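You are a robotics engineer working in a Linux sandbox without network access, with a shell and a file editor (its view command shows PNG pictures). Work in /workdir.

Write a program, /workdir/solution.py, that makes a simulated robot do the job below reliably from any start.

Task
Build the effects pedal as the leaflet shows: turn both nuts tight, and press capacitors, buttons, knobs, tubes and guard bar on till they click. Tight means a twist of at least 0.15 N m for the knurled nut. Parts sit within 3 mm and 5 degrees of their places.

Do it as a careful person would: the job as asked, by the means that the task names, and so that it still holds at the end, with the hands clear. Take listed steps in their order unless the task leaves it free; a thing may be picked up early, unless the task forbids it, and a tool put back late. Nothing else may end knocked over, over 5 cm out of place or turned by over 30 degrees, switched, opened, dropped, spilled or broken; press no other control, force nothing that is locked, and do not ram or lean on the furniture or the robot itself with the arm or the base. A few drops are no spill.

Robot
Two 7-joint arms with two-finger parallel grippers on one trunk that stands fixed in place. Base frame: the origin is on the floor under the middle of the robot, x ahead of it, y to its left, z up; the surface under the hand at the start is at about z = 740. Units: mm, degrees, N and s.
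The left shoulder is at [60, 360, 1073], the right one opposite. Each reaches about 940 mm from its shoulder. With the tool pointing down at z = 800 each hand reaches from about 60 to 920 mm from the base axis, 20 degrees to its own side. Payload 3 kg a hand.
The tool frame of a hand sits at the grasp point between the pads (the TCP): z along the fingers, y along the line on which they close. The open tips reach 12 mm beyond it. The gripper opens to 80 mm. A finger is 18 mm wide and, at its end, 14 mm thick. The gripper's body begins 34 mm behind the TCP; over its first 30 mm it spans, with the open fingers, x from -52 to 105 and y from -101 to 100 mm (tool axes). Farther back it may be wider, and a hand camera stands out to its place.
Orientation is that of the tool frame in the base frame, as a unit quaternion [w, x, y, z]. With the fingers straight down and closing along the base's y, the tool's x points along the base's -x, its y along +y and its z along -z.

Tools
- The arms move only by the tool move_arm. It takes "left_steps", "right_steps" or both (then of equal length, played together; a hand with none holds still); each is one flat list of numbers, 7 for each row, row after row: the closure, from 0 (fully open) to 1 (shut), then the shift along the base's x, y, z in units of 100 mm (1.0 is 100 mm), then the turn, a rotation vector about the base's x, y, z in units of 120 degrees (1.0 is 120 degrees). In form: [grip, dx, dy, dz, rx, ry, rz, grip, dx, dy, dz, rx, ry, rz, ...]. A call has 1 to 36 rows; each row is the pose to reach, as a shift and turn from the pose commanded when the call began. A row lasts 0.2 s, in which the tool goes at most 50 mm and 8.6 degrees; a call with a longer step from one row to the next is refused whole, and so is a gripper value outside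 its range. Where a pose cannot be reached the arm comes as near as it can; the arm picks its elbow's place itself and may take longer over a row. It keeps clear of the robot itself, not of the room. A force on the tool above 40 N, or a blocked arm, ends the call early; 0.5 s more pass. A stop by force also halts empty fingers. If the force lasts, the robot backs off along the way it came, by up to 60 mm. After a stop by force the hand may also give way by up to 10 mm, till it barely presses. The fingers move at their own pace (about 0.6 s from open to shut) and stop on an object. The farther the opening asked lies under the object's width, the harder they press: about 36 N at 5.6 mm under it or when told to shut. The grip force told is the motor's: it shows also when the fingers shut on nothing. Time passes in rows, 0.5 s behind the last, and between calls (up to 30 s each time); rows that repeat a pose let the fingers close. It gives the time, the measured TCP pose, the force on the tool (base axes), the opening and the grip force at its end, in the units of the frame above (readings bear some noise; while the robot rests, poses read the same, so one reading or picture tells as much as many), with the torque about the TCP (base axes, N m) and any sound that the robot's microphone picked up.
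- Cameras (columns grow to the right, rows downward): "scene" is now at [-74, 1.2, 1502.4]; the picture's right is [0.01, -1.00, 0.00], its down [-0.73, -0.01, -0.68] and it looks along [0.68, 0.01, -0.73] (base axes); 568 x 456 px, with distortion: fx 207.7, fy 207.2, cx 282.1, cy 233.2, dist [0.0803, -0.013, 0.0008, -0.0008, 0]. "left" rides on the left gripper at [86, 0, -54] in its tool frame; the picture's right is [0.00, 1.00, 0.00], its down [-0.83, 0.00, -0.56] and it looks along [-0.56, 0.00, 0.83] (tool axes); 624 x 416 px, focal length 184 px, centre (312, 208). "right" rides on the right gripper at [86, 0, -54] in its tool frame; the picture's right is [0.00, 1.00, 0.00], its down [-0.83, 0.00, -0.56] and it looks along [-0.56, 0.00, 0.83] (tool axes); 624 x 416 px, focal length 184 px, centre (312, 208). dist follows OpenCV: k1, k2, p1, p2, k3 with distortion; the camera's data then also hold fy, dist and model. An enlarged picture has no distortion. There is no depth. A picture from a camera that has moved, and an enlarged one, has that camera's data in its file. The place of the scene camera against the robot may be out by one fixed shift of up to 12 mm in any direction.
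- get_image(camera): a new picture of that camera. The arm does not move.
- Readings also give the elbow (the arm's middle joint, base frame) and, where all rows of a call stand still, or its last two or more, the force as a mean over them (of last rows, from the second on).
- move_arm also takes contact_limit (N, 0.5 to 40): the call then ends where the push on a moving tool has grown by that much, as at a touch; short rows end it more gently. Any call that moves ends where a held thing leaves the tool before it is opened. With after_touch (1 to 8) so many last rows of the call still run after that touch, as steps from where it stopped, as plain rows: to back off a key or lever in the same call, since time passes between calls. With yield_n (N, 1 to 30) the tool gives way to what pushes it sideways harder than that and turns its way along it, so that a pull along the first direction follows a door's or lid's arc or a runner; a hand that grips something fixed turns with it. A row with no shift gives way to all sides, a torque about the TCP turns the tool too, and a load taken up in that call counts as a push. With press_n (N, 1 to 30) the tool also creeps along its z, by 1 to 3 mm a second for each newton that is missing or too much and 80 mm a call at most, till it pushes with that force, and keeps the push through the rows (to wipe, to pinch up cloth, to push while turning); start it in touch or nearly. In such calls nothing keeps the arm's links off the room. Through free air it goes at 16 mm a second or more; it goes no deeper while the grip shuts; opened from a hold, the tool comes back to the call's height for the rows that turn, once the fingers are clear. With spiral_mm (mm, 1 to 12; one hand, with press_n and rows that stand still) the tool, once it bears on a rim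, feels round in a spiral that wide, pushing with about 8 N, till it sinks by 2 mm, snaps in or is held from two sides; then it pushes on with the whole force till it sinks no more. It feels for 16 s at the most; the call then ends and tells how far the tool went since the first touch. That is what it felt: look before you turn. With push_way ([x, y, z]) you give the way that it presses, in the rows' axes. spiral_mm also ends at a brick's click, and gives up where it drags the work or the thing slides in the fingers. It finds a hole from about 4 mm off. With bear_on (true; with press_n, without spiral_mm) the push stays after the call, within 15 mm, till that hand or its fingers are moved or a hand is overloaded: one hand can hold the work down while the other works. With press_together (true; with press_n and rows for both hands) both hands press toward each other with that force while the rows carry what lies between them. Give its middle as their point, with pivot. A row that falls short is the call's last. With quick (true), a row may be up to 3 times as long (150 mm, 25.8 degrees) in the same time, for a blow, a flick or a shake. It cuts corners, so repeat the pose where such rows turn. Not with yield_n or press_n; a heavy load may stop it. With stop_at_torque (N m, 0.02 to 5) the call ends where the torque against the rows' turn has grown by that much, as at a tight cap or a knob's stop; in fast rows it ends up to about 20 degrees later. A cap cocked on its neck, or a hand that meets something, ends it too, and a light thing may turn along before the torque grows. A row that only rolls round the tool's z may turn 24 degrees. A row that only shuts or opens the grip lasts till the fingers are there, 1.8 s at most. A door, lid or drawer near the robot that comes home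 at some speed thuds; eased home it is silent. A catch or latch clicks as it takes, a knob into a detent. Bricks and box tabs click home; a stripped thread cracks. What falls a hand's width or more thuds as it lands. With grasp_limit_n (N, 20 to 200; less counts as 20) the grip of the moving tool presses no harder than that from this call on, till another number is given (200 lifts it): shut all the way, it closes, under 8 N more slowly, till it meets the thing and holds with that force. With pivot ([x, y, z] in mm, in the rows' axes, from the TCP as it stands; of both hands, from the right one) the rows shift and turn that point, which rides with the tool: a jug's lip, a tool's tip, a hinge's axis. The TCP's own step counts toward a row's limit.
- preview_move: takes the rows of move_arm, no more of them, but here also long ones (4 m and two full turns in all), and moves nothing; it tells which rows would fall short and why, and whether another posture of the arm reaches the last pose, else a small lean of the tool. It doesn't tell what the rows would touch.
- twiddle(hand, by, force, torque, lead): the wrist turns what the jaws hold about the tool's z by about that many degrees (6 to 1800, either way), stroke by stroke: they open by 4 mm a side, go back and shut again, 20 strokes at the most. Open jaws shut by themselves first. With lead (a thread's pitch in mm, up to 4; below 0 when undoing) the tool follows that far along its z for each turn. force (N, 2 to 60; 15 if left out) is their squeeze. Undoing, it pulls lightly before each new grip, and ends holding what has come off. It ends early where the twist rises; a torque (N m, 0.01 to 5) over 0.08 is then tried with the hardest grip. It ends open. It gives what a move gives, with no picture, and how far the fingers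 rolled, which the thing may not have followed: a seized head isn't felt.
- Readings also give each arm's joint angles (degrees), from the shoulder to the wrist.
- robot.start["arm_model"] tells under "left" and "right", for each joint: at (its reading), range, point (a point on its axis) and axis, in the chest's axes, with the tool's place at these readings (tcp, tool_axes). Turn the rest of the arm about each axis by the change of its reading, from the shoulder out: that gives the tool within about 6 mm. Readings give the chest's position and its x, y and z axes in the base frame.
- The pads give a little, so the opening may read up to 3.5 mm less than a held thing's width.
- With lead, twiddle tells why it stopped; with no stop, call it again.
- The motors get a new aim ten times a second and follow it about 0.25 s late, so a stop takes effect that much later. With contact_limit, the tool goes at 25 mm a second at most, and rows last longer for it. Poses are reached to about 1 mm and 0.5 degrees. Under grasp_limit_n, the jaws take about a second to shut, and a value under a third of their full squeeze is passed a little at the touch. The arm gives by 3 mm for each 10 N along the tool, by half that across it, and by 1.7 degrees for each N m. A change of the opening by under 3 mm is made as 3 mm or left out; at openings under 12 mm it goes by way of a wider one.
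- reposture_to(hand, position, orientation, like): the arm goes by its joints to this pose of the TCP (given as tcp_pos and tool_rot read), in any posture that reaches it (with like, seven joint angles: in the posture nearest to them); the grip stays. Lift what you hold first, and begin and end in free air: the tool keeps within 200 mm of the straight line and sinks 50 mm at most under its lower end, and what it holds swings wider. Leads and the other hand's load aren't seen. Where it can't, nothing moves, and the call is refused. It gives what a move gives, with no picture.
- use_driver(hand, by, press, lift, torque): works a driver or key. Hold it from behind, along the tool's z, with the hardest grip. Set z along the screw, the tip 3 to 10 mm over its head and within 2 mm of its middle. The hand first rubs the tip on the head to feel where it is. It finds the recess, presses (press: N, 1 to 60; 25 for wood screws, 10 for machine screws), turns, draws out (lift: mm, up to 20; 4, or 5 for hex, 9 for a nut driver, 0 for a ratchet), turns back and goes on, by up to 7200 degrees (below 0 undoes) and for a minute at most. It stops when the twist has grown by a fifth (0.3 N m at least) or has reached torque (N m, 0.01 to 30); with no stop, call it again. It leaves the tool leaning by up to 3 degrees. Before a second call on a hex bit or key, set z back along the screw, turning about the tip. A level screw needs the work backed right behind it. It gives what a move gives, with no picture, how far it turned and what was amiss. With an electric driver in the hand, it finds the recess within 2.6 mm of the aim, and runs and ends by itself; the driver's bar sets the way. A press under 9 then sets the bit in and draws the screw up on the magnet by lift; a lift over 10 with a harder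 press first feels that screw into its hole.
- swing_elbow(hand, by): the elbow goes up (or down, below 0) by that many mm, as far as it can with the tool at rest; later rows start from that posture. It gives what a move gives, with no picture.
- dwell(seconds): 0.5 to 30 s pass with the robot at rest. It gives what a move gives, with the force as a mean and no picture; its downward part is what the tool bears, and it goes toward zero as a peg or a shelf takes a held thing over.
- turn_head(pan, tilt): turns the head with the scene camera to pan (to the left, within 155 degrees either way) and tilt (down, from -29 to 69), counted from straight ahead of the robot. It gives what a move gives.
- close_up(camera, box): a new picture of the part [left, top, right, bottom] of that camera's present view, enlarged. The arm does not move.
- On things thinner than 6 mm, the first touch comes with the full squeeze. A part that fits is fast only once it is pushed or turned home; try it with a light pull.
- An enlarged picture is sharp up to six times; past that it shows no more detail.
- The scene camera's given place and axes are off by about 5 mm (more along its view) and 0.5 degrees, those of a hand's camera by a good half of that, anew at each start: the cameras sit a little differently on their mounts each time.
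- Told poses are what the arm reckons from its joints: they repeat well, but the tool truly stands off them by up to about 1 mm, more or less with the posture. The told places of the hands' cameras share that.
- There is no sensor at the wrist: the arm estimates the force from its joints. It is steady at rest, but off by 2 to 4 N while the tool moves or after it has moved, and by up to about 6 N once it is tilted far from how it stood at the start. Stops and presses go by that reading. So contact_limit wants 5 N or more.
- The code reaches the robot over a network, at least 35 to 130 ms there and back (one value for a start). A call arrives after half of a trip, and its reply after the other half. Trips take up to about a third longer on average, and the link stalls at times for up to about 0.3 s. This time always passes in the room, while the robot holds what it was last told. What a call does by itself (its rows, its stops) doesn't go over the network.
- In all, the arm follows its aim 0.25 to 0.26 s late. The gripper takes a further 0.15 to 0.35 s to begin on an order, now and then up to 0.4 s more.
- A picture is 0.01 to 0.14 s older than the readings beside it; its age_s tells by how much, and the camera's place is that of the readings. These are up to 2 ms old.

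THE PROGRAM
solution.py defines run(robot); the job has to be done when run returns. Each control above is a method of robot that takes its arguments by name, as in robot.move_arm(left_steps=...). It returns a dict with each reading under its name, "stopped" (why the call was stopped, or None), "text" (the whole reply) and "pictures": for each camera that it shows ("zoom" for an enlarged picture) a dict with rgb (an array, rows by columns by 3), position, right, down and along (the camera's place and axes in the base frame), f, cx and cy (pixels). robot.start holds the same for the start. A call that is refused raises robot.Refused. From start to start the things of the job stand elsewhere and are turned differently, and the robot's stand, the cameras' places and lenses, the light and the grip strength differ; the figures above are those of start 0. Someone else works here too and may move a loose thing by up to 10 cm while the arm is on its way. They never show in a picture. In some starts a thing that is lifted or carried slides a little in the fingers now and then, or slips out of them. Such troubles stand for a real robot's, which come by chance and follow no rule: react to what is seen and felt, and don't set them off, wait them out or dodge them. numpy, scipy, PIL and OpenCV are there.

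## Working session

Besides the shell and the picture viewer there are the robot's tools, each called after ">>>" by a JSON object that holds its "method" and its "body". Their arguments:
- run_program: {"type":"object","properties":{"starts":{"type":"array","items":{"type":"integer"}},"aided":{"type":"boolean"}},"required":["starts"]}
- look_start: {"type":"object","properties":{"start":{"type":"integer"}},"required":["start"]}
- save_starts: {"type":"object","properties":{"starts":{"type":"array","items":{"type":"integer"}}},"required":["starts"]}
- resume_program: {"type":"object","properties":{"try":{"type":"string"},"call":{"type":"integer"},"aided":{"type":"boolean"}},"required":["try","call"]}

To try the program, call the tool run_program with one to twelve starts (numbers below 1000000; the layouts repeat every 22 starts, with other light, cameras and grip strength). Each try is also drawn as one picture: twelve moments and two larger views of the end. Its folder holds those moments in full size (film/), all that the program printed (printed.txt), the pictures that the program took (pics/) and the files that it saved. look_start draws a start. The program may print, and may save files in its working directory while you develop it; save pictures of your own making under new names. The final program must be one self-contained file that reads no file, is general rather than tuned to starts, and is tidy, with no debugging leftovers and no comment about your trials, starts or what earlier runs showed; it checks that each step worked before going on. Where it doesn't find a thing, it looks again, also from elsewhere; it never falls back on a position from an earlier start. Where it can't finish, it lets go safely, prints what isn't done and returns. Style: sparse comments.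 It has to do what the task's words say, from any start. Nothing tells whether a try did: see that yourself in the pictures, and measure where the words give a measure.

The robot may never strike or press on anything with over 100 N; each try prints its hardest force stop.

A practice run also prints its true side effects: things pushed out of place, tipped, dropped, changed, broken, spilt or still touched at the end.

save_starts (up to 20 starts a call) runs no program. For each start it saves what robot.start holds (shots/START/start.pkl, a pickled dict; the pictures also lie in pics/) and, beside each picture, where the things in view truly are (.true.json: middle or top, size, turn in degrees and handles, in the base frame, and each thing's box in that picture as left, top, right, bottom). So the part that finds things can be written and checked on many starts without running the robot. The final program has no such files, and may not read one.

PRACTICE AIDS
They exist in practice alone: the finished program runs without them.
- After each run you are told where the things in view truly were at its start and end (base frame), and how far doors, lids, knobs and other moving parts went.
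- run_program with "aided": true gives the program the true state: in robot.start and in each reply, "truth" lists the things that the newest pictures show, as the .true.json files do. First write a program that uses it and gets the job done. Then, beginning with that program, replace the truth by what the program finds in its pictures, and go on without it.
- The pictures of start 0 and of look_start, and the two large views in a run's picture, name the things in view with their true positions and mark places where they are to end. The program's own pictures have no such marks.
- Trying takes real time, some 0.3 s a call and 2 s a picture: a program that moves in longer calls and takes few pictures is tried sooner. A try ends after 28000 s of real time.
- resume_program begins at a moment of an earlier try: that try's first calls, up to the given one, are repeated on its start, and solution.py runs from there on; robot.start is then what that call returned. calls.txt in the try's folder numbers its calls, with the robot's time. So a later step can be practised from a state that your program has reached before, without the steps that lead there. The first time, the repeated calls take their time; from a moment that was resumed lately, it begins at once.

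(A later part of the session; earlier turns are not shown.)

```bash
cd /workdir; cat src/35_parts.py
```

```text
# ---------------------------------------------------------------- the parts
# Pedal frame: x from the switches toward the tubes, z up from the underside of the base.

SIDES = (-1, 1)
SWITCHES = [(-36, 52 * s) for s in SIDES]


def like(tint, red, blue, width):
    return np.exp(-((tint[..., 0] - red) ** 2 + (tint[..., 1] - blue) ** 2) / width ** 2)


def wooden(tint):
    return like(tint, 0.32, -0.45, 0.2)


def metallic(tint):
    return np.maximum(like(tint, 0.12, -0.09, 0.1), ramp(abs(tint[..., 2]), 0.2, 0.4) * like(tint, 0.1, -0.08, 0.22))


class Kind(Model):
    """A sort of part. The cue rates tints for it and is high at its spots, over a patch of the given radius.
    Rests are the attitudes in which it can lie, each with the height of its origin. Other things can lie on its deck."""

    def __init__(self, name, solids, edges, cue, spots, patch, size, rests, glass=False, deck=None):
        super().__init__(solids, edges, glass)
        self.name, self.cue, self.spots, self.patch = name, cue, vec(*spots), patch
        self.size, self.rests, self.big, self.deck = size, rests, size > 50, deck
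        self.points, self.round = np.concatenate([solid.points for solid in solids]), False

    def distance(self, P):
        return np.min([solid.distance(P) for solid in self.solids], 0)


def yawed(height, step, span=360, R=np.eye(3)):
    return [(turn(Z, yaw) @ R, height) for yaw in np.arange(0, span, step)]


def round_kind(name, r, half, edges, cue, spots, patch, solids=None):
    rests = [(np.eye(3), half)] + yawed(r, 12, 360 if solids else 180, turn(Y, 90))
    kind = Kind(name, solids or [Post(r, (-half, half))], edges, cue, spots, patch, np.hypot(r, half), rests, bool(solids))
    kind.round, kind.radius, kind.half = True, r, half
    return kind


def plain_kind(name, r, half, bevel, tone, cue):
    post = Post(r - 0.1, (bevel - half, half - bevel))
    spots = [0.8 * r * heading(a) + s * half * Z for a in range(0, 360, 60) for s in (-0.7, 0, 0.5)]
    kind = round_kind(name, r, half, lambda eye: [post_outline(post, eye, tone)], cue, spots, r - 1.5)
    kind.opaque = []
    return kind


def base_kind():
    slabs = [Box((-62, 62), (-80, 80), (0, 5)), Box((-59, 59), (-77, 77), (0, 12))]
    bodies = [Box((x - 9.8, x + 9.8), (y - 9.7, y + 9.7), (12, 45)) for x, y in SWITCHES]
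    stems = [Post(r, z, at) for at in SWITCHES for r, z in ((6, (45, 59)), (4, (59, 68)))]
    bracket = [Box((-52.5, -15.5), (20.7 * s, 23.5 * s), (12, 18.5)) for s in SIDES]
    bracket += [Box((-34 + 15.7 * t, -34 + 18.5 * t), (10.1 * s, 23.5 * s), (12, 18.5)) for s in SIDES for t in SIDES]
    standoffs = [Post(4, (12, 17), (x, 62.5 * s)) for x in (4, 48) for s in SIDES]
    pins = [Post(2, (17, 26), (4, 62.5 * s)) for s in SIDES]

    def edges(eye):
        return ([frame((-62, 62), (-80, 80), 4.8, LIGHT, 4)] + [box_outline(b, eye, BLUE) for b in bodies]
                + [box_outline(b, eye, DARK) for b in bracket] + [limbs(p, eye, ANY) for p in stems]
                + [post_outline(p, eye, YELLOW, 12) for p in standoffs])

    return Kind("base", slabs + bodies + stems + bracket + standoffs + pins, edges,
                lambda t: np.maximum(like(t, 0.12, -0.09, 0.12), ramp(t[..., 2], 0.2, 0.4)),
                grid((-8, 8), (-30, 0, 30), [12]), 65, 120, yawed(0, 5), deck=slabs[1])


def board_kind():
    plate = Box((-28, 28), (-68, 68), (0, 2))
    sockets = [Post(11, (2, 22), (14, 24 * s)) for s in SIDES]
    pots, bushes, shafts = ([Post(r, z, (-19, y)) for y in (-44, 0, 44)]
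                            for r, z in ((8, (2, 14)), (4.4, (14, 31)), (3, (31, 42.5))))
    rings = [Post(9.6, (2, 7), (14, 53 * s)) for s in SIDES]

    def edges(eye):
        return ([box_outline(plate, eye, GREEN)] + [post_outline(p, eye, ANY) for p in sockets + pots]
                + [post_outline(p, eye, ANY, 12) for p in shafts] + [limbs(p, eye, YELLOW) for p in bushes]
                + [rim(7.1, 22, DARK, p.at) for p in sockets] + [post_outline(p, eye, -GREEN) for p in rings]
                + [rim(2.7, 2, -GREEN, (-22, 62.5 * s), 12) for s in SIDES])

    return Kind("circuit board", [plate] + sockets + pots + bushes + shafts + rings, edges,
                lambda t: ramp(-t[..., 1], 0.1, 0.22) * ramp(-t[..., 0], -0.08, 0.04),
                grid([-3], (-60, -22, 0, 22, 60), [2]), 55, 80, yawed(4, 6), deck=plate)


def cover_kind():
    shell = Box((-62, 62), (-80, 80), (0, 41.5))
    bushes = [Post(7, (41.5, 46.5), (40, 58 * s)) for s in SIDES]
    holes = [rim(6.8, 41.5, -RED, at) for at in SWITCHES] + [rim(5.4, 41.5, -RED, (7, y), 16) for y in (-44, 0, 44)]
    holes += [rim(12.4, 41.5, -RED, (40, 24 * s), 36) for s in SIDES]
    holes += [rim(r, 46.5, tone, p.at, n) for p in bushes for r, tone, n in ((7, -RED, 20), (3.5, DARK, 12))]
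    return Kind("cover", [shell] + bushes, lambda eye: [box_outline(shell, eye, RED, 4)] + holes,
                lambda t: ramp(t[..., 0], 0.55, 0.8), grid((-20, 20), (-70, -20, 20, 70), [41.5]), 70, 110, yawed(0, 5),
                deck=shell)


def stand_kind():
    posts = [Post(10.75, (0, 10.5), (0, 58 * s)) for s in SIDES]
    spots = [vec(*p.at, 10.5) + 8 * heading(a) for p in posts for a in range(0, 360, 60)]
    return Kind("stand", posts, lambda eye: [post_outline(p, eye, YELLOW) for p in posts], wooden, spots, 9, 70,
                yawed(0, 4, 180))


def bar_kind():
    rods = [Placed(Post(4, (-52, 52)), Pose(19 * Z, turn(X, 90)))]
    rods += [Placed(Post(4, (-40, 21)), Pose(58 * s * Y)) for s in SIDES]

    def edges(eye):
        return [moved(limbs(rod.solid, rod.pose.inv @ eye, ANY), rod.pose) for rod in rods]

    spots = np.vstack([grid([0], range(-50, 51, 10), [19]), grid([0], (-58, 58), range(-35, 16, 10))])
    return Kind("guard bar", rods, edges, metallic, spots, 22, 74, yawed(4, 4, 360, turn(Y, 90)))


def leaflet_kind():
    up = turn(Y, 28) @ Z
    edges = [line(-211 * Y, 211 * Y, -up, -YELLOW, 8)]
    edges += [line(211 * s * Y, 211 * s * Y + 250 * up, s * Y, LIGHT, 8) for s in SIDES]
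    board = Placed(Box((-2, 60), (-213, 213), (-3, 320)), Pose(R=turn(Y, 28)))
    return Kind("leaflet", [board], lambda eye: edges, None, [], 0, 400, yawed(0, 4, 49, turn(Z, -24)), True)


def transformer_kind():
    core, tape = Box((-14.75, 14.75), (-19.8, 19.8), (-11.7, 11.6)), Box((-15.1, 15.1), (-20, 20), (-12.1, 12.1))
    corners = vec((-15.1, -12.1), (15.1, -12.1), (15.1, 12.1), (-15.1, 12.1))
    band = [line((a[0], 8.76 * s, a[1]), (b[0], 8.76 * s, b[1]), s * Y, YELLOW, 2)
            for a, b in zip(corners, np.roll(corners, 1, 0)) for s in SIDES]

    def edges(eye):
        dark, yellow = box_outline(core, eye, DARK, 2), box_outline(tape, eye, YELLOW, 2)
        return [dark[abs(dark[:, 0, 1]) > 9.5], yellow[abs(yellow[:, 0, 1]) < 8]] + band

    kind = Kind("transformer", [Box((-15, 15), (-20, 20), (-12, 12))], edges, lambda t: ramp(-t[..., 1], 0.6, 0.9),
                grid((-8, 0, 8), (-4, 4), (-6, 6)), 9, 28,
                yawed(12, 9, 180) + yawed(15, 9, 180, turn(Y, 90)) + yawed(20, 9, 180, turn(X, 90)))
    kind.opaque = [core]
    return kind


def nut_kind():
    def edges(eye):
        face = 5 if eye[2] > 0 else -5
        side = post_outline(Post(11.6, (-5, 5)), eye, ANY, 16)
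        return [rim(11.6, face, ANY, n=32), rim(6.86, face, ANY), side[side[:, 0, 2] != face]]

    def cue(t):
        return np.maximum(like(t, 0.12, -0.09, 0.1), ramp(t[..., 2], 0.2, 0.4) * like(t, 0.12, -0.09, 0.2))

    kind = round_kind("nut", 12, 5, edges, cue, [9.3 * heading(a) + 5 * Z for a in range(0, 360, 45)], 11)
    kind.opaque = []
    return kind


def tube_kind():
    def edges(eye):
        discs = [arc(8.85, 12.8 * end + 0.6 * s, eye, s * Z, LIGHT) for end in SIDES for s in SIDES]
        return discs + [limbs(Post(10.6, (-15, 17)), eye, ANY, 2.5), limbs(Post(6.9, (-9, 10)), eye, DARK, 2.5),
                        limbs(Post(6.4, (-23, -19.6)), eye, DARK, 1), arc(6.4, -22.4, eye, -Z, DARK),
                        arc(10.3, 17.8, eye, -Z, ANY), arc(8, 25.4, eye, Z, ANY)]

    solids = [Post(6.5, (-27, -17)), Post(10.3, (-17, 19)), Post(7, (19, 31))]
    return round_kind("tube", 10.3, 27, edges, lambda t: ramp(-t[..., 2], 0, 0.25) * like(t, 0.12, -0.1, 0.25),
                      grid([0], [0], (-7, -2, 3, 8)), 9, solids)


def pad_model(width):
    edges = []
    for s in SIDES:
        def y(v):
            return s * (width / 2 + v)

        edges += [line((PAD, y(9.32), -5), (PAD, y(9.32), 6), s * Y, DARK, 0.7),
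                  line((-7, y(8.55), -6.4), (6, y(8.55), -6.4), s * Y, DARK, 0.8),
                  line((7.1, y(1), 9.85), (7.1, y(8), 9.85), Z, DARK, 0.7),
                  line((-PAD, y(1), -6.45), (-PAD, y(7), -6.45), -X, DARK, 0.7)]
    return Model([], lambda eye: edges)


BASE, BOARD, COVER, STAND, BAR = base_kind(), board_kind(), cover_kind(), stand_kind(), bar_kind()
LEAFLET, TRANSFORMER, NUT, TUBE = leaflet_kind(), transformer_kind(), nut_kind(), tube_kind()
CAPACITOR = plain_kind("capacitor", 7, 10, 0.1, BLUE, lambda t: ramp(t[..., 1] - t[..., 0], 0.2, 0.45))
BUTTON = plain_kind("button", 11.5, 7.5, 0.25, DARK, lambda t: ramp(-t[..., 2], 0.2, 0.45) * like(t, 0.12, -0.1, 0.3))
CREAM_KNOB = plain_kind("cream knob", 9.5, 8.5, 0.5, ANY, lambda t: like(t, 0.17, -0.26, 0.13) * ramp(t[..., 2], -0.4, 0))
YELLOW_KNOB = plain_kind("yellow knob", 9.5, 8.5, 0.5, YELLOW, lambda t: ramp(-t[..., 1], 0.6, 0.9))
TEAL_KNOB = plain_kind("teal knob", 9.5, 8.5, 0.5, TEAL, lambda t: ramp(-t[..., 0], 0.1, 0.3) * like(t, t[..., 0], -0.1, 0.3))
```

```bash
cd /workdir; cat src/40_sight.py
```

```text
# ---------------------------------------------------------------- finding things

TRAY = 9
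CELL = 1.5


class Thing:
    def __init__(self, kind, pose, score=1.0):
        self.kind, self.pose, self.score = kind, pose, score
        self.fixed = kind.name in ("base", "stand", "leaflet", "holder")
        self.inspected = self.carried = self.cleared = False
        self.setbacks = 0

    @property
    def pose(self):
        return self._pose

    @pose.setter
    def pose(self, pose):
        self._pose, self.points = pose, pose @ self.kind.points
        self.bounds = self.points.min(0), self.points.max(0)

    def distance(self, P):
        return self.kind.distance(self.pose.inv @ P)

    def overlaps(self, other):
        return (norm(self.pose.p - other.pose.p) < self.kind.size + other.kind.size and
                min(other.distance(np.vstack([self.points, self.pose.p])).min(), self.distance(other.points).min()) < -3)


class Bench:
    """The mat on its tray, the table around it, and what is known to be on them."""

    def __init__(self, middle):
        self.level, self.middle, self.things, self.mistakes = middle[2], middle, [], []
        self.mat, self.half = Pose(middle), vec(400, 500)
        xs, ys = np.arange(-250, 235, CELL), np.arange(-460, 460, CELL)
        self.cells = middle + grid(xs, ys, [0]).reshape(len(xs), len(ys), 3)
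        self.bare = np.zeros(self.cells.shape[:2], bool)

    def of(self, kind):
        return [thing for thing in self.things if thing.kind is kind]

    def with_things(self, things):
        bench = copy(self)
        bench.things = list(things)
        return bench

    def inside(self, P):
        """How far within the tray's border."""
        return (self.half - abs((self.mat.inv @ P)[..., :2])).min(-1)

    def floor(self, P, overhang=0):
        return self.level - TRAY * (self.inside(P) < -overhang)

    def support(self, p):
        """The height of the surface under a point."""
        heights = [self.floor(p, 4)]
        for thing in self.things:
            deck, q = thing.kind.deck, thing.pose.inv @ p
            if deck and q[2] > deck.hi[2] and (abs(q[:2]) < deck.hi[:2]).all():
                heights.append((thing.pose @ vec(*q[:2], deck.hi[2]))[2])
        return max(heights)

    def over_floor(self, P):
        above = P[:, 2] - self.level
        return np.minimum(above + TRAY, np.maximum(above, -self.inside(P)))

    def clearance(self, P, ignore=(), limit=20):
        """The distance of each point from the nearest thing, up to the limit."""
        gap, lo, hi = np.full(len(P), float(limit)), P.min(0) - limit, P.max(0) + limit
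        for thing in self.things:
            low, high = thing.bounds
            if thing not in ignore and (low < hi).all() and (high > lo).all():
                near = ((P > low - limit) & (P < high + limit)).all(1)
                if near.any():
                    gap[near] = np.minimum(gap[near], thing.distance(P[near]))
        return gap

    def screened(self, P, eye, own):
        """The share of the points that large things hide from the eye."""
        near = [t for t in self.things if t.kind.big and t not in own and norm(t.pose.p - P[0]) < 300]
        return float(hidden(P, eye, [Placed(solid, t.pose) for t in near for solid in t.kind.opaque], 0).mean())

    def rectangle(self, mask):
        """The pose and half sizes of the smallest rectangle around the cells."""
        centre, size, degrees = cv2.minAreaRect((self.cells[mask] - self.middle)[:, :2].astype(np.float32))
        return Pose(self.middle + vec(*centre, 0), turn(Z, degrees)), vec(*size) / 2


class View:
    """Pictures from one camera position, laid out on the bench's cells at a height over the mat or over a thing's deck."""

    def __init__(self, pictures, bench, height=10, on=None):
        self.pictures, self.bench, self.eye = pictures, bench, pictures[0].camera.p
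        self.ground = (on.pose @ on.kind.deck.hi)[2] if on else bench.level
        self.P = P = bench.cells + (self.ground - bench.level + height) * Z
        self.tints, self.source = np.zeros(P.shape, np.float32), np.full(P.shape[:2], -1)
        best = np.zeros(P.shape[:2])
        if on:
            best[(abs((bench.of(BASE)[0].pose.inv @ P)[..., :2]) > BASE.deck.hi[:2] + 10).any(-1)] = np.inf
        for k, picture in enumerate(pictures):
            uv = picture.project(P)
            merit = np.minimum(np.minimum(uv, vec(picture.width, picture.height) - uv).min(-1), 60) * picture.f
            take = merit > best
            take[take] = picture.shows(P[take])
            self.tints[take], self.source[take], best[take] = picture.tint(P[take]), k, merit[take]
        self.free = (self.source >= 0).astype(np.uint8)

    def slid(self, P, z):
        """The points, moved along their lines of sight to a level."""
        return self.eye + (P - self.eye) * (z - self.eye[2]) / np.minimum(P[..., 2:] - self.eye[2], -40)

    def blank(self, thing):
        for P in (thing.pose @ solid.points for solid in thing.kind.solids):
            if self.ground == self.bench.level or P[:, 2].max() > self.ground + 1:
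                cells = (self.slid(P, self.P[0, 0, 2]) - self.P[0, 0]) / CELL
                hull = cv2.convexHull(np.round(cells[:, 1::-1]).astype(np.int32))
                cv2.fillConvexPoly(self.free, hull, 0)
                cv2.polylines(self.free, [hull], True, 0, 3)

    def peaks(self, cue, radius, count):
        """The cells around which a patch of the cue stands out most."""
        cue = (cue * self.free).astype(np.float32)
        narrow, wide = (cv2.GaussianBlur(cue, (0, 0), k * radius / CELL) for k in (0.7, 1.6))
        response, found = (narrow - 0.8 * wide) * (self.source >= 0), []
        while len(found) < count and response.max() > 0.035:
            found.append(np.unravel_index(response.argmax(), response.shape))
            cv2.circle(response, (int(found[-1][1]), int(found[-1][0])), int(1.8 * radius / CELL), 0, -1)
        return found

    def sightings(self, kind, count):
        cue = kind.cue(self.tints) * (self.bench.inside(self.P) > {STAND: 14, BAR: -50}.get(kind, -np.inf))
        height = {COVER: 30, TRANSFORMER: 20}.get(kind, 10)
        radius = {BAR: 66, TUBE: 16}.get(kind, 30 if kind.patch > 30 else 10)
        found = []
        for cell in self.peaks(cue, kind.patch, count):
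            point = self.slid(self.P[cell], self.ground + self.bench.floor(self.P[cell]) - self.bench.level + height)
            around = point + 0.6 * kind.size * grid((-1, 0, 1), (-1, 0, 1), [0])
            shown = [p for p in self.pictures if p.shows(around).any()] if kind.big else []
            found.append(locate(kind, point, shown or [self.pictures[self.source[cell]]], self.bench, radius))
        return found


def agreement(kind, pose, pictures):
    """How much more the part's place than its surroundings has the part's colour."""
    inside, outside = [], []
    for picture in pictures:
        spots = pose @ kind.spots
        halo = pose.p + (kind.size + 5) * rim(1, 0, ANY)[:, 0] @ swing(Z, picture.camera.p - pose.p).T
        if kind is BAR:
            halo = pose @ np.vstack([kind.spots * vec(1, 1 + 0.2 * s, 1) + 12 * s * Z for s in SIDES])
        spots, halo = spots[picture.shows(spots)], halo[picture.shows(halo)]
        for P, rates in ((spots, inside), (halo, outside)):
            tints = picture.tint(P)
            if len(halo) > 4:
                tints[:, 2] = picture.light(P) - np.median(picture.light(halo))
            rates += list(kind.cue(tints))
    return np.mean(inside or [0]) - (2 if kind is BAR else 0 if kind.big else 1) * np.mean(outside or [0])


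def rated(kind, fit, pictures):
    tint = ramp(agreement(kind, fit.pose, pictures), 0.05, 0.7 if kind is STAND else 0.5)
    least = 0.8 if kind is TUBE and pictures[0].scale(fit.pose.p) > 3.5 else 0.3
    edges = ramp(fit.seen, 0.15, 0.55) * fit.quality / (0.8 if kind is TUBE else 1)
    return Thing(kind, fit.pose, float((least + (1 - least) * tint) * edges))


def best(things):
    return max(things, key=lambda thing: thing.score)


def tilts(pose, degrees):
    return [pose.nudged(np.r_[0, 0, 0, degrees * heading(a)]) for a in range(0, 360, 60)]


def locate(kind, point, pictures, bench, radius):
    """The thing that best explains the pictures, lying at rest within the radius of the point."""
    step = 5 if kind.patch > 30 else 3 if kind is BAR else 2
    poses = [Pose((*point[:2], bench.support(point) + height), R) for R, height in kind.rests]
    if kind is STAND:
        poses = [pose.shifted(58 * s * pose.R[:, 1]) for pose in poses for s in SIDES]
    poses = sweep(kind, poses, pictures, level_shifts(radius, step), step)
    upright = [pose for pose in poses[3:] if kind.round and pose.axis[2] > 0.9]
    spread = (6, 6, 4, 5, 5, 5) if kind in (BOARD, BAR) else (6, 6, 1, 1, 1, 5) if kind.big else (4, 4, 1.5, 8, 8, 8)
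    reaches = (6, 4, 3, 2, 1.2) if step > 2 else (2.5, 1.5, 1)
    return best(rated(kind, Fit(kind, pose, pictures, spread, reaches), pictures) for pose in poses[:3] + upright)


def flipped(pose):
    return pose @ Pose(R=turn(X, 180))


def resting(kind, R):
    """The nearest attitude in which the part lies flat, and the height of its origin then."""
    ups = [(s * rest[2], height) for rest, height in kind.rests for s in SIDES]
    if kind.round:
        ups = [(np.sign(R[2, 2]) * Z, kind.half), (unit(R[2] * vec(1, 1, 0)), kind.radius)]
    up, height = max(ups, key=lambda rest: R[2] @ rest[0])
    return swing(R @ up, Z) @ R, height


def at_rest(kind, pose, bench):
    R, height = resting(kind, pose.R)
    return Pose((*pose.p[:2], bench.support(pose.p) + height), R)


def refine(thing, pictures, bench, radius=8):
    """The thing as close pictures show it: flat on the bench, unless a tilt explains them clearly better."""
    kind = thing.kind

    def fitted(pose, spread, reaches=(2.5, 1.5, 0.9, 0.6)):
        pose = Fit(kind, pose, pictures, spread, reaches).pose
        if kind is TUBE and abs(pose.axis[2]) < 0.6 and sum(tube_marks(pose, picture) for picture in pictures) < 0:
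            pose = flipped(pose)
        seen = rated(kind, Fit(kind, pose, pictures, spread, (0.8, 0.6)), pictures)
        seen.score += 0.1 * (thing.inspected and angle(seen.pose.axis, thing.pose.axis) < 10)
        return seen

    free, resting = (5, 5, 5, 15, 15, 15), (4, 4, 0.4, 1, 1, 8)
    starts = sweep(kind, [thing.pose], pictures, level_shifts(radius, 2), 2)
    if not kind.big:
        starts.append(locate(kind, thing.pose.p, pictures, bench, radius).pose)
    loose = best(fitted(pose, free) for pose in starts)
    if kind in (BOARD, BAR):
        return loose
    flat = best(fitted(at_rest(kind, pose, bench), resting) for pose in starts + [loose.pose])
    others = [t for t in bench.things if t.kind is not kind or norm(t.pose.p - thing.pose.p) > 5]
    propped = abs(bench.inside(flat.pose.p)) < kind.size or any(t.distance(flat.points).min() < 1 for t in others)
    if not kind.big and (propped or flat.score < 0.6):
        loose = best([loose] + [fitted(pose, free, (3, 2, 1.3, 0.9)) for pose in tilts(loose.pose, 22)])
    tilted = norm(loose.pose.gap(at_rest(kind, loose.pose, bench))[3:]) > 6
    return loose if loose.score > flat.score + (0.04 if propped and tilted else 0.2) else flat


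def tube_marks(pose, picture):
    """Above zero if the pose has the tube's shiny cap at its top, and the striped pins at its foot."""
    out = unit((pose.inv @ picture.camera.p) * vec(1, 1, 0))

    def band(r, z):
        P = pose @ vec(*[r * turn(Z, a) @ out + (z + dz) * Z for a in range(-45, 46, 3) for dz in (-0.7, 0, 0.7)])
        return picture.light(P).reshape(-1, 3).mean(1) if picture.shows(P).mean() > 0.7 else np.zeros(31)

    foot, top = band(6.4, -21), band(6.4, 21)
    stripes = [abs(light[4:] - light[:-4]).mean() for light in (band(6, -16.6), band(6, 16.6))]
    return (top.mean() - foot.mean()) * (top.any() and foot.any()) + stripes[0] - stripes[1]


def top_marks(thing, picture):
    """Above zero if the end that the picture shows says that the part's z points to its top."""
    kind, pose = thing.kind, thing.pose
    end = np.sign((picture.camera.p - pose.p) @ pose.axis)
    middle, ring = (pose @ np.concatenate([rim(r, end * kind.half, ANY)[:, 0] for r in radii])
                    for radii in ((0.8, 1.6, 2.4), (kind.radius - 3.5, kind.radius - 2)))
    facing = end * unit(picture.camera.p - middle[0]) @ pose.axis
    if picture.shows(middle).mean() < 0.9:
        return 0.0
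    if kind is CAPACITOR:
        foot = kind.cue(picture.tint(middle)).mean()
    else:
        foot = ramp(np.median(picture.light(ring)) - np.percentile(picture.light(middle), 30), 0.06, 0.26)
    return float(end * ramp(facing, 0.15, 0.45) * (1 - 2 * foot))


def aligned(kind, pose, reference):
    """Of the poses that look like this one, the nearest to the reference."""
    if kind.round:
        sign = 1 if kind is TUBE else np.sign(pose.axis @ reference.axis)
        return Pose(pose.p, swing(reference.axis, sign * pose.axis) @ reference.R)
    axes = [X, Y, Z] if kind is TRANSFORMER else [Z] if kind in (STAND, BAR) else []
    return min([pose] + [pose @ Pose(R=turn(axis, 180)) for axis in axes], key=lambda p: norm(p.gap(reference)[3:]))


def mat_tint(picture, P):
    """The mat is the bluest large area on the table."""
    tints = picture.tint(P[picture.shows(P)]) + picture.mount.cast
    blue = tints[:, 1] - tints[:, 0]
    return np.median(tints[blue > np.percentile(blue, 80) - 0.12], 0) * vec(1, 1, 0)


def patches(mask, least):
    """The connected patches of a mask that cover at least so many square mm."""
    n, labels, stats, _ = cv2.connectedComponentsWithStats(mask.astype(np.uint8))
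    return [labels == k for k in range(1, n) if stats[k, cv2.CC_STAT_AREA] * CELL ** 2 >= least]


def find_mat(bench, views):
    plain = np.any([(like(view.tints, 0, 0, 0.11) > 0.4) & (view.free > 0) for view in views], 0)
    pieces = patches(cv2.morphologyEx(plain.astype(np.uint8), cv2.MORPH_OPEN, np.ones((5, 5))), 8000)
    if pieces:
        bench.mat, half = bench.rectangle(np.any(pieces, 0))
        bench.half, bench.bare = half + 3.5, np.any(pieces, 0)
    return bool(pieces)


def find_leaflet(bench, pictures):
    poses = [Pose(bench.middle + vec(220, 0, -TRAY), R) for R, _ in LEAFLET.rests]
    pose = sweep(LEAFLET, poses, pictures, grid(np.arange(-72, 73, 8), np.arange(-200, 201, 10), [0]), 8)[0]
    fit = Fit(LEAFLET, pose, pictures, (20, 20, 0.5, 0.1, 0.1, 5), (14, 10, 7, 5))
    return Thing(LEAFLET, fit.pose if fit.quality > 0.4 else Pose(bench.middle + vec(180, 0, -TRAY)), fit.quality)


def find_holders(bench, views):
    """The wooden rails and rings on the mat, as blocks to keep clear of."""
    wood = np.any([(wooden(view.tints) > 0.4) & (view.free > 0) for view in views], 0) & (bench.inside(bench.cells) > 14)
    holders = []
    for patch in patches(cv2.morphologyEx(wood.astype(np.uint8), cv2.MORPH_OPEN, np.ones((2, 2))), 90):
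        pose, (a, b) = bench.rectangle(patch)
        solid = Post(max(a, b), (0, 12)) if min(a, b) > 0.8 * max(a, b) else Box((-a, a), (-b, b), (0, 9))
        holders.append(Thing(Kind("holder", [solid], None, None, [], 0, np.hypot(a, b) + 6, []), pose))
    return holders


def stood(stand):
    """The bar's pose in its stand."""
    return stand.pose.shifted(43 * Z)


def holds_bar(stand, pictures):
    fit = Fit(BAR, stood(stand), pictures, (1, 1, 1, 1, 1, 1))
    return fit.quality > 0.5 and fit.seen > 0.5


def take_stock(bench, views, wanted):
    """Adds the things that the views show to the bench, up to the wanted number of each kind."""
    def admit(found):
        for thing in sorted(found, key=lambda t: -t.score):
            mistaken = any(kind is thing.kind and norm(p - thing.pose.p) < 8 for kind, p in bench.mistakes)
            solid = [t for t in bench.things if t.kind.cue and (t.kind, thing.kind) != (STAND, BAR)]
            if (thing.score > 0.4 and len(bench.of(thing.kind)) < wanted[thing.kind] and not mistaken
                    and not any(thing.overlaps(t) for t in solid)):
                for new in [thing] + [Thing(BAR, stood(thing))] * (thing.kind is STAND):
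                    bench.things.append(new)
                    for view in views:
                        view.blank(new)

    def seek(kind):
        lacking = wanted[kind] - len(bench.of(kind))
        if lacking <= 0:
            return []
        found = [thing for view in views for thing in view.sightings(kind, 2 if kind.patch > 30 else lacking + 3)]
        if kind is BAR:
            found += [Thing(BAR, stood(stand)) for stand in bench.of(STAND) for view in views if holds_bar(stand, view.pictures)]
        return found

    for view in views:
        for thing in bench.things:
            view.blank(thing)
    for kind in wanted:
        if kind.size > 25 and not kind.round and kind is not BAR:
            admit(seek(kind))
    admit([thing for kind in wanted if kind.round and kind not in (NUT, CREAM_KNOB) for thing in seek(kind)])
    admit([thing for kind in wanted if kind in (NUT, CREAM_KNOB) for thing in seek(kind)])
    if BAR in wanted:
        admit(seek(BAR))
```

```bash
cd /workdir; cat src/50_plans.py src/60_moves.py
```

```text
# ---------------------------------------------------------------- grasps and plans

HOVER = 42


class Grasp:
    """The tool's pose in a part's frame, and the part's width between the pads.
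    Tipped is how the tool leans when it lets go, if the part is to topple then."""

    def __init__(self, hold, width, cost, gaps=(10, 5)):
        self.hold, self.width, self.cost, self.gaps = hold, width, cost, gaps
        self.tipped, self.in_holes = None, False
        self.least = width - 4.5

    def way_out(self, tool):
        return -tool.axis if self.in_holes else rise(tool)


class Seat:
    """A part's place on its host; entry is how far above that place it first meets the host."""

    def __init__(self, kind, host, place, entry):
        self.kind, self.host, self.place, self.entry = kind, host, Pose(place), entry
        self.snaps = kind not in (BOARD, TRANSFORMER, COVER, NUT)
        self.thing, self.done, self.tries = None, False, 0


def leaflet_steps():
    steps = [(BOARD, BASE, [(26, 0, 18.4)], 9),
             (TRANSFORMER, BASE, [(-34, 0, 23.5)], 7),
             (CAPACITOR, BOARD, [(14, 53 * s, 12) for s in SIDES], 5),
             (COVER, BASE, [(0, 0, 6.3)], 62),
             (NUT, BASE, [(*at, 52.8) for at in SWITCHES], 20),
             (BUTTON, BASE, [(*at, 68.5) for at in SWITCHES], 7),
             (CREAM_KNOB, BOARD, [(-19, 44, 40)], 11),
             (YELLOW_KNOB, BOARD, [(-19, 0, 40)], 11),
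             (TEAL_KNOB, BOARD, [(-19, -44, 40)], 11),
             (TUBE, BOARD, [(14, 24 * s, 42) for s in SIDES], 15),
             (BAR, COVER, [(40, 0, 78)], 8)]
    return [Seat(kind, host, place, entry) for kind, host, places, entry in steps for place in places]


def pad_reach(R, direction):
    """How far the pads stand out from the TCP in a direction."""
    P = finger_points(0)
    return float(((P[P[:, 2] > -8] * vec(1, 0, 1)) @ R.T @ direction).max())


def from_above(point, width, yaw, lean, cost, gaps=(10, 5)):
    """A grasp from a part's top whose lowest pad corner is level with the point."""
    R = turn(Z, yaw) @ turn(Y, lean) @ DOWN
    return Grasp(Pose(vec(*point) + pad_reach(R, -Z) * Z, R), width, cost + abs(lean) / 10, gaps)


def from_side(kind, R, cost, offset=(0, 0, 0)):
    """A grasp of a round part that lies with its x down. One that is askew may turn the part square."""
    along, length, diameter = abs(R[2, 1]), 2 * kind.half + 3 * (kind is TUBE), 2 * kind.radius
    across = np.sqrt(1 - min(along, 1) ** 2)
    width = (diameter + 2 * PAD * along) / across if kind is TUBE and along < 0.9 else length * along + diameter * across
    grasp = Grasp(Pose(vec(*offset) + (kind.radius - 1.6 - pad_reach(R, X)) * X, R), width, cost)
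    if min(along, across) > 0.1:
        grasp.least = min(length, diameter) - 4.5
    return grasp


def by_rods(places, leans):
    """Grasps of the bar as it lies with its x down, at places given as y, z and yaw."""
    return [Grasp(Pose(vec(depth - pad_reach(R, X), y, z), R), 8, abs(lean) / 8 + (7 - depth) / 2, (16, 8))
            for y, z, yaw in places for lean in leans for depth in (7, 4.5, 2.6)
            for R in [turn(X, yaw) @ SIDEWAYS @ turn(Y, lean)]]


def through_holes(yaw, lean):
    """The cover, by the web between the holes for the tubes."""
    R = turn(Z, yaw) @ turn(Y, lean) @ DOWN
    grasp = Grasp(Pose(vec(40, 0, 40.5) - 6 * R[:, 2], R), 30, abs(lean) / 4, [4])
    grasp.in_holes = True
    return grasp


SIDEWAYS = np.array([-Z, Y, X]).T


def over_bar(lean, cost):
    R = turn(Y, lean) @ downward(90)
    return Grasp(Pose(19 * Z - 3 * R[:, 2], R), 8, cost, [14])


@cache
def taking_grasps(kind):
    """For the top of a part that the other hand holds out."""
    if kind is BAR:
        return seating_grasps(kind)[:3]
    return [from_above((0, 0, 1), 2 * kind.radius, 0, lean, 0) for lean in ([0] if kind is NUT else [0, 10, 20])]


@cache
def giving_grasps(kind):
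    """For the lower half of a lying part."""
    if kind is BAR:
        return by_rods([(58 * s, -8, 0) for s in SIDES], (0, -12, 12))
    return [from_side(kind, R, lean / 8, (0, 0, -1 - pad_reach(R, Z)))
            for lean in (0, 12) for R in [SIDEWAYS @ turn(Y, -lean)]]


@cache
def seating_grasps(kind):
    leans = (0, -10, 10, -20, 20, -30, 30)
    if kind is BOARD:
        return [from_above((14, 0, 8.5), 70, yaw, lean, 0) for yaw in (0, 180) for lean in leans]
    if kind is COVER:
        return [through_holes(180, lean) for lean in (0, -8, 8, -16, 16)]
    if kind is TRANSFORMER:
        return [from_above((0, 0, z), width, yaw, lean, z / 4) for width, yaw in ((30, 90), (40, 0))
                for z in (0, 3, 5) for lean in leans]
    if kind is BAR:
        return [over_bar(lean, abs(lean) / 10) for lean in leans]
    feet = {CAPACITOR: (7.5, 11), NUT: (1.6, 3), BUTTON: (2.5, 5), TUBE: [28]}.get(kind, (3, 6))
    return [from_above((0, 0, foot - kind.half), 2 * kind.radius, 0, lean, (foot - feet[0]) / 3)
            for foot in feet for lean in ([0] if kind is NUT else leans)]


@cache
def pressing_grasps(kind):
    """The shut fingertips on a part's top."""
    top = kind.points[:, 2].max() + 1.5
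    return [from_above((0, 0, top), 0, 90, lean, 0, [0]) for lean in (0, -10, 10, -20, 20, -30, 30)]


@cache
def fetching_grasps(kind):
    """Every grasp that serves to carry a part elsewhere."""
    leans, offsets = (0, -12, 12, -24, 24, -34, 34, -44, 44), (0, -5, 5)
    if kind is TRANSFORMER:
        return [from_above(x * heading(yaw) + z * Z, width, yaw, lean, (z + 6 + abs(x)) / 3)
                for width, yaw in ((30, 90), (40, 0)) for z in (-6, 0, 4) for lean in leans for x in offsets]
    if kind is COVER:
        return seating_grasps(kind) + [through_holes(0, lean) for lean in (0, -8, 8)]
    if kind is BAR:
        places = [(58 * s, -8, yaw) for s in SIDES for yaw in (0, 180)] + list(grid((0, -32, 32), [19], (90, 270)))
        upright = [over_bar(lean, 6 - abs(lean) / 10) for lean in (-42, -30, -18, 18, 30, 42)]
        for grasp in upright:
            grasp.tipped = turn(X, 30 * np.sign(grasp.hold.axis[0]))
        return upright + by_rods(places, leans)
    if not kind.round:
        return seating_grasps(kind)
    upright = [from_above((x, 0, foot - kind.half), 2 * kind.radius, 0, lean, (foot + abs(x)) / 3)
               for foot in (1.6, kind.half) for lean in leans for x in offsets]
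    if kind is TUBE:
        sides = [(0, 0, offsets + (-12, 12)), (90, 3, [0])]
        sides += [(s * a, 2 + a / 15, (0, -7, 7)) for a in (15, 30, 45) for s in SIDES]
    else:
        sides = [(0, 0, offsets), (90, 1, offsets)] + [(a, 6 - abs(wrap(a - 45, 90)) / 10, [0]) for a in range(0, 180, 15) if a % 90]
    return upright + [from_side(kind, R, cost + abs(lean) / 10 + abs(x) / 3 + high / 2,
                                vec(-high, 0, x + 1.5) if kind is TUBE else turn(X, yaw) @ vec(-high, 0, x))
                      for side, cost, xs in sides for yaw in (side, side + 180) for lean in leans
                      for x in xs for high in (0, 2.5) for R in [turn(X, yaw) @ SIDEWAYS @ turn(Y, lean)]]


@cache
def righting_grasps(kind):
    """For a part that stands on a wrong face. Taken well aslant, it can be toppled onto the next one."""
    if kind is TRANSFORMER:
        faces = [(turn(axis, a), yaw + b, height, width, 12) for axis, yaw, height, width in ((Y, 0, 15, 40), (X, 90, 20, 30))
                 for a in (-90, 90) for b in (0, 180)]
    else:
        faces = [(turn(X, 180), 0, kind.half, 2 * kind.radius, kind.radius)]
    grasps = []
    for up, yaw, height, width, thickness in faces:
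        for lean in (44, 0, 20, -20):
            aside = max(0, 12 - thickness) * (lean > 40)
            grasp = from_above(aside * heading(yaw) + (max(-height, height - 22) + 1.6) * Z, width, yaw, lean, 8 * (lean < 40))
            grasp.hold, grasp.tipped = Pose(R=up.T) @ grasp.hold, turn(Y, -27) if lean > 40 else None
            grasps.append(grasp)
    return grasps


def upset(thing):
    z = thing.pose.axis[2]
    return z < -0.6 if thing.kind.round else thing.kind is TRANSFORMER and z < 0.6


def alike(kind, pose):
    """The poses that a part of this kind can't be told from."""
    if kind.round and abs(pose.axis[2]) < 0.95:
        pose = Pose(pose.p, pose.R @ turn(Z, bearing(-pose.R[2])))
    step = 15 if kind.round else 180 if kind in (TRANSFORMER, BAR) else 360
    return [pose @ Pose(R=turn(Z, yaw)) for yaw in range(0, 360, step)]


def rise(tool):
    """The steepest way up between the pads."""
    return unit(Z - tool.R[:, 1] * tool.R[2, 1])


def room(bench, tool, opening, ignore=(), own=None):
    """By how much the hand is clearer of everything than it has to be, in mm."""
    fingers, body = tool @ finger_points(round(opening)), tool @ BODY
    return min(4 * (bench.over_floor(fingers).min() - 0.8), bench.clearance(fingers, (own, *ignore)).min() - 1.2,
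               bench.over_floor(body).min() - 4, bench.clearance(body, ignore).min() - 4)


def access(bench, tool, grasp, gaps, ignore=(), own=None):
    """The cost and the opening of coming down to a grasp."""
    best = np.inf, None
    for k, gap in enumerate(gaps):
        least = room(bench, tool, grasp.width + gap, ignore, own)
        for height, extra in ((0, 0), (8, gap), (20, gap), (HOVER, gap)):
            if least > 0:
                least = min(least, room(bench, tool.shifted(height * grasp.way_out(tool)), grasp.width + extra, ignore, own))
        if least > 0:
            best = min(best, (k + 3 * ramp(least, 3, 0), grasp.width + gap))
    return best


class Reach:
    """A way for an arm to have a part in a grasp."""

    def __init__(self, cost, arm, grasp, pose, opening=None):
        self.cost, self.arm, self.grasp, self.pose, self.opening = cost, arm, grasp, pose, opening
        self.tool = pose @ grasp.hold


def best_reach(bench, choices, poses, gaps=None, ignore=(), own=None):
    """The cheapest reach among (arm, grasp, further cost) choices and the part's poses, or None."""
    options = [Reach(cost + arm.strain(pose @ grasp.hold), arm, grasp, pose)
               for arm, grasp, cost in choices for pose in poses if pose.R[2] @ grasp.hold.axis < -0.6]
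    best = None
    for option in sorted(options, key=lambda o: o.cost):
        if option.cost >= (best.cost if best else np.inf):
            break
        cost, option.opening = access(bench, option.tool, option.grasp, gaps or option.grasp.gaps, ignore, own)
        option.cost += cost + option.arm.dread(option.tool)
        if own and np.isfinite(cost):
            eye = option.tool.shifted(HOVER * rise(option.tool)) @ EYE
            option.cost += 6 * bench.screened(option.pose @ own.kind.points, eye, [own])
        if option.cost < (best.cost if best else np.inf):
            best = option
    return best


class Planner:
    """Finds ways from where a part lies to one of some open seats."""

    def __init__(self, bench, arms, kind, seats):
        self.bench, self.arms, self.kind, self.seats, self.known = bench, arms, kind, seats, {}

    def seating(self, arm, grasp):
        if (arm, grasp) not in self.known:
            poses = [pose for seat in self.seats for pose in alike(self.kind, seat)]
            ignore = self.bench.of(BOARD) if self.kind is COVER else ()
            self.known[arm, grasp] = best_reach(self.bench, [(arm, grasp, grasp.cost)], poses, [4.4], ignore)
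        return self.known[arm, grasp]

    def taking(self, arm):
        return min(filter(None, (self.seating(arm, grasp) for grasp in taking_grasps(self.kind))),
                   key=lambda reach: reach.cost, default=None)

    def lying(self, pose):
        return (self.kind.round or self.kind is BAR) and abs(pose.axis[2]) < 0.6

    def pick(self, thing, pose):
        """The pick from which the part gets to a seat without being put down."""
        if self.kind is TRANSFORMER and pose.axis[2] < 0:
            pose = flipped(pose)
        if self.lying(pose):
            choices = [(giver, grasp, grasp.cost + seating.cost) for giver, taker in (self.arms, self.arms[::-1])
                       if (seating := self.taking(taker)) for grasp in giving_grasps(self.kind)]
        else:
            choices = [(arm, grasp, seating.cost) for arm in self.arms for grasp in seating_grasps(self.kind)
                       if (seating := self.seating(arm, grasp))]
        return best_reach(self.bench, choices, alike(self.kind, pose), own=thing)


def fetching(bench, arms, thing):
    grasps = (righting_grasps if upset(thing) else fetching_grasps)(thing.kind)
    choices = [(arm, grasp, grasp.cost) for arm in arms for grasp in grasps]
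    return best_reach(bench, choices, alike(thing.kind, thing.pose), own=thing)


def free_spots(bench, thing):
    """Points on bare mat with room for the thing, those that both arms reach well first."""
    bare = cv2.distanceTransform(np.pad(bench.bare, 1).astype(np.uint8), cv2.DIST_L2, 3)[1:-1, 1:-1] * CELL
    P, bare = bench.cells[::10, ::10].reshape(-1, 3), bare[::10, ::10].ravel()
    radius = thing.kind.size * (0.5 if thing.kind.big else 1)
    spare = np.minimum(bare - 0.6 * radius, bench.clearance(P + 8 * Z, [thing], 120) - radius)
    cost = np.hypot(0.7 * (P[:, 0] - 540), P[:, 1]) / 50 + 5 * ramp(spare, 35, 5)
    spots = []
    for k in np.argsort(cost):
        if spare[k] > 5 and all(norm(P[k] - p) > 40 for p in spots):
            spots.append(P[k])
    return spots


def putting(bench, arm, grasp, thing, onward=None):
    """Where the arm can put down a part that it has in a grasp; best where onward(pose) finds a cheap next pick."""
    kind, found, topples = thing.kind, [], grasp.tipped is not None
    held = (grasp.tipped @ DOWN if topples else DOWN) @ grasp.hold.R.T
    flat, height = resting(kind, held)
    lift = 1.5 - (np.vstack([kind.points, grasp.hold @ finger_points(round(grasp.width) + 8)]) @ held[2]).min()
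    for k, spot in enumerate(free_spots(bench, thing)[:25]):
        for yaw in range(0, 360, 45):
            rest = Pose(spot + height * Z, turn(Z, yaw) @ flat)
            there = Pose(spot + lift * Z, turn(Z, yaw) @ held) if topples else rest
            if bench.clearance(rest @ kind.points, [thing]).min() > 4:
                reach = best_reach(bench, [(arm, grasp, k / 3)], [there], [4 if grasp.in_holes else 6], [thing])
                following = reach and (onward(rest) if onward else reach)
                if following:
                    reach.cost += following.cost
                    found.append(reach)
        if len(found) > 5:
            break
    return min(found, key=lambda reach: reach.cost, default=None)


# ---------------------------------------------------------------- getting about

TABLE = 740


class Mover:
    """Takes the hands through free air."""

    def __init__(self, robot):
        self.rig = Rig(robot)
        self.arms = self.rig.arms
        self.bench = Bench(vec(600, 0, TABLE + TRAY))

    def leeway(self, arm, tool):
        """By how much the hand and its load would be clear of the bench and the other hand."""
        bench, other = self.bench, self.rig.other(arm)
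        opening = arm.width if arm.load else arm.opening
        P = tool @ np.vstack([BODY, finger_points(round(opening))])
        least = room(bench, tool, opening, [arm.load])
        if arm.load:
            load = tool @ arm.in_hand @ arm.load.kind.points
            least = min(least, bench.over_floor(load).min(), bench.clearance(load, [arm.load]).min())
            P = np.vstack([P, load])
        if norm(other.pose.p - tool.p) < 420:
            P = other.pose.inv @ P
            least = min(least, *(solid.distance(P).min() - 10 for solid in hand_solids(other.width) + wrist_solids()))
        return least

    def routes(self, arm, goal):
        start, level = arm.pose, self.bench.level
        yield [goal]
        for back in (0, 70, 150):
            for height in (0, 120, 170, 240):
                top = max(start.p[2], goal.p[2], level + height)
                a, b = (Pose((*pose.p[:2], top), pose.R) for pose in (start, goal))
                yield [a, b, goal] if not back else [a, a.shifted(-back * X), b.shifted(-back * X), b, goal]
                if back:
                    yield [a, arm.between(a, b, [0.5])[0].shifted(back * (X if a.p[0] + b.p[0] < 800 else -X)), b, goal]

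    def route(self, arm, goal):
        enough = min(14, self.leeway(arm, arm.pose) - 0.5, self.leeway(arm, goal) - 0.5)
        best = -np.inf, None
        for stops in self.routes(arm, goal):
            least, path = np.inf, arm.path(stops, 14)
            for pose in path:
                ends = min(norm(pose.p - arm.pose.p), norm(pose.p - goal.p))
                least = min(least, self.leeway(arm, pose) - max(enough, min(ends / 5, 14)),
                            (arm.slack(pose) + 5) / 5, (520 - arm.slack(pose)) / 5)
                if least <= best[0]:
                    break
            best = max(best, (least, stops), key=lambda option: option[0])
            if least >= 0:
                break
        if best[0] < 0: log('tight route', best[0], enough)  #DEV
        return best[1]

    def reached(self, arm, goal):
        if arm.move(*self.route(arm, goal), step=32 if arm.load else 45):
            return True
        if "force" in (self.rig.state["stopped"] or ""):
            raise Lost(f"the {arm.name} hand met something on its way")
        return norm(arm.pose.p - goal.p) < 30 and arm.move(goal, step=20)

    def travel(self, arm, goal):
        if self.reached(arm, goal):
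            return
        if arm.twisted:
            self.park(arm)
            if self.reached(arm, goal):
                return
        arm.failures.append(goal)
        raise Trouble(f"the {arm.name} arm did not get to its place")

    def park(self, arm):
        if not arm.parked:
            goal = Pose((550, arm.side * 560, self.bench.level + 220), downward(0))
            arm.move(*self.route(arm, goal))
            if arm.twisted and norm(arm.pose.p - goal.p) < 150:
                arm.untwist()
                arm.move(goal)
            arm.parked = norm(arm.pose.p - goal.p) < 50

    def go(self, arm, goal):
        self.park(self.rig.other(arm))
        self.travel(arm, goal)

    def vantage(self, points, distance, sides=None, own=(), arms=None):
        """An arm and a pose from which its camera sees the points well; from one of some sides, if they are given."""
        centre, options = points.mean(0), []
        for arm in arms or self.arms:
            for side in range(0, 360, 20):
                off = min((abs(wrap(side - wanted)) for wanted in sides), default=0) if sides else 0
                for slope, scale in grid((42, 55, 70), (1, 1.25, 1.6)):
                    eye = centre + scale * distance * turn(heading(side - 90), slope) @ heading(side)
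                    for lean in (0, 15):
                        R = turn(heading(side + 90), lean) @ downward(side + 180)
                        tool = Pose(eye - R @ EYE, R)
                        cost = (arm.strain(tool) + off / 12 + 4 * (scale - 1) + abs(slope - (45 if sides else 58)) / 14
                                + 1.5 * arm.parked + norm(tool.p - arm.pose.p) / 400 + lean / 15)
                        options.append((cost, arm, tool, eye))
        best = np.inf, None, None
        for cost, arm, tool, eye in sorted(options, key=lambda option: option[0]):
            if cost >= best[0]:
                break
            if not arm.load and room(self.bench, tool, 80) > 12:
                cost += 12 * self.bench.screened(points, eye, own) + 2 * arm.dread(tool)
                best = min(best, (cost, arm, tool), key=lambda option: option[0])
        if not best[1]:
            raise Trouble("no place to look from")
        return best[1:]

    def view(self, points, distance, margin, sides=None, own=(), arms=None):
        arm, tool = self.vantage(points, distance, sides, own, arms)
        arm.opening = 80
        self.go(arm, tool)
        return arm.look(points, margin)
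```

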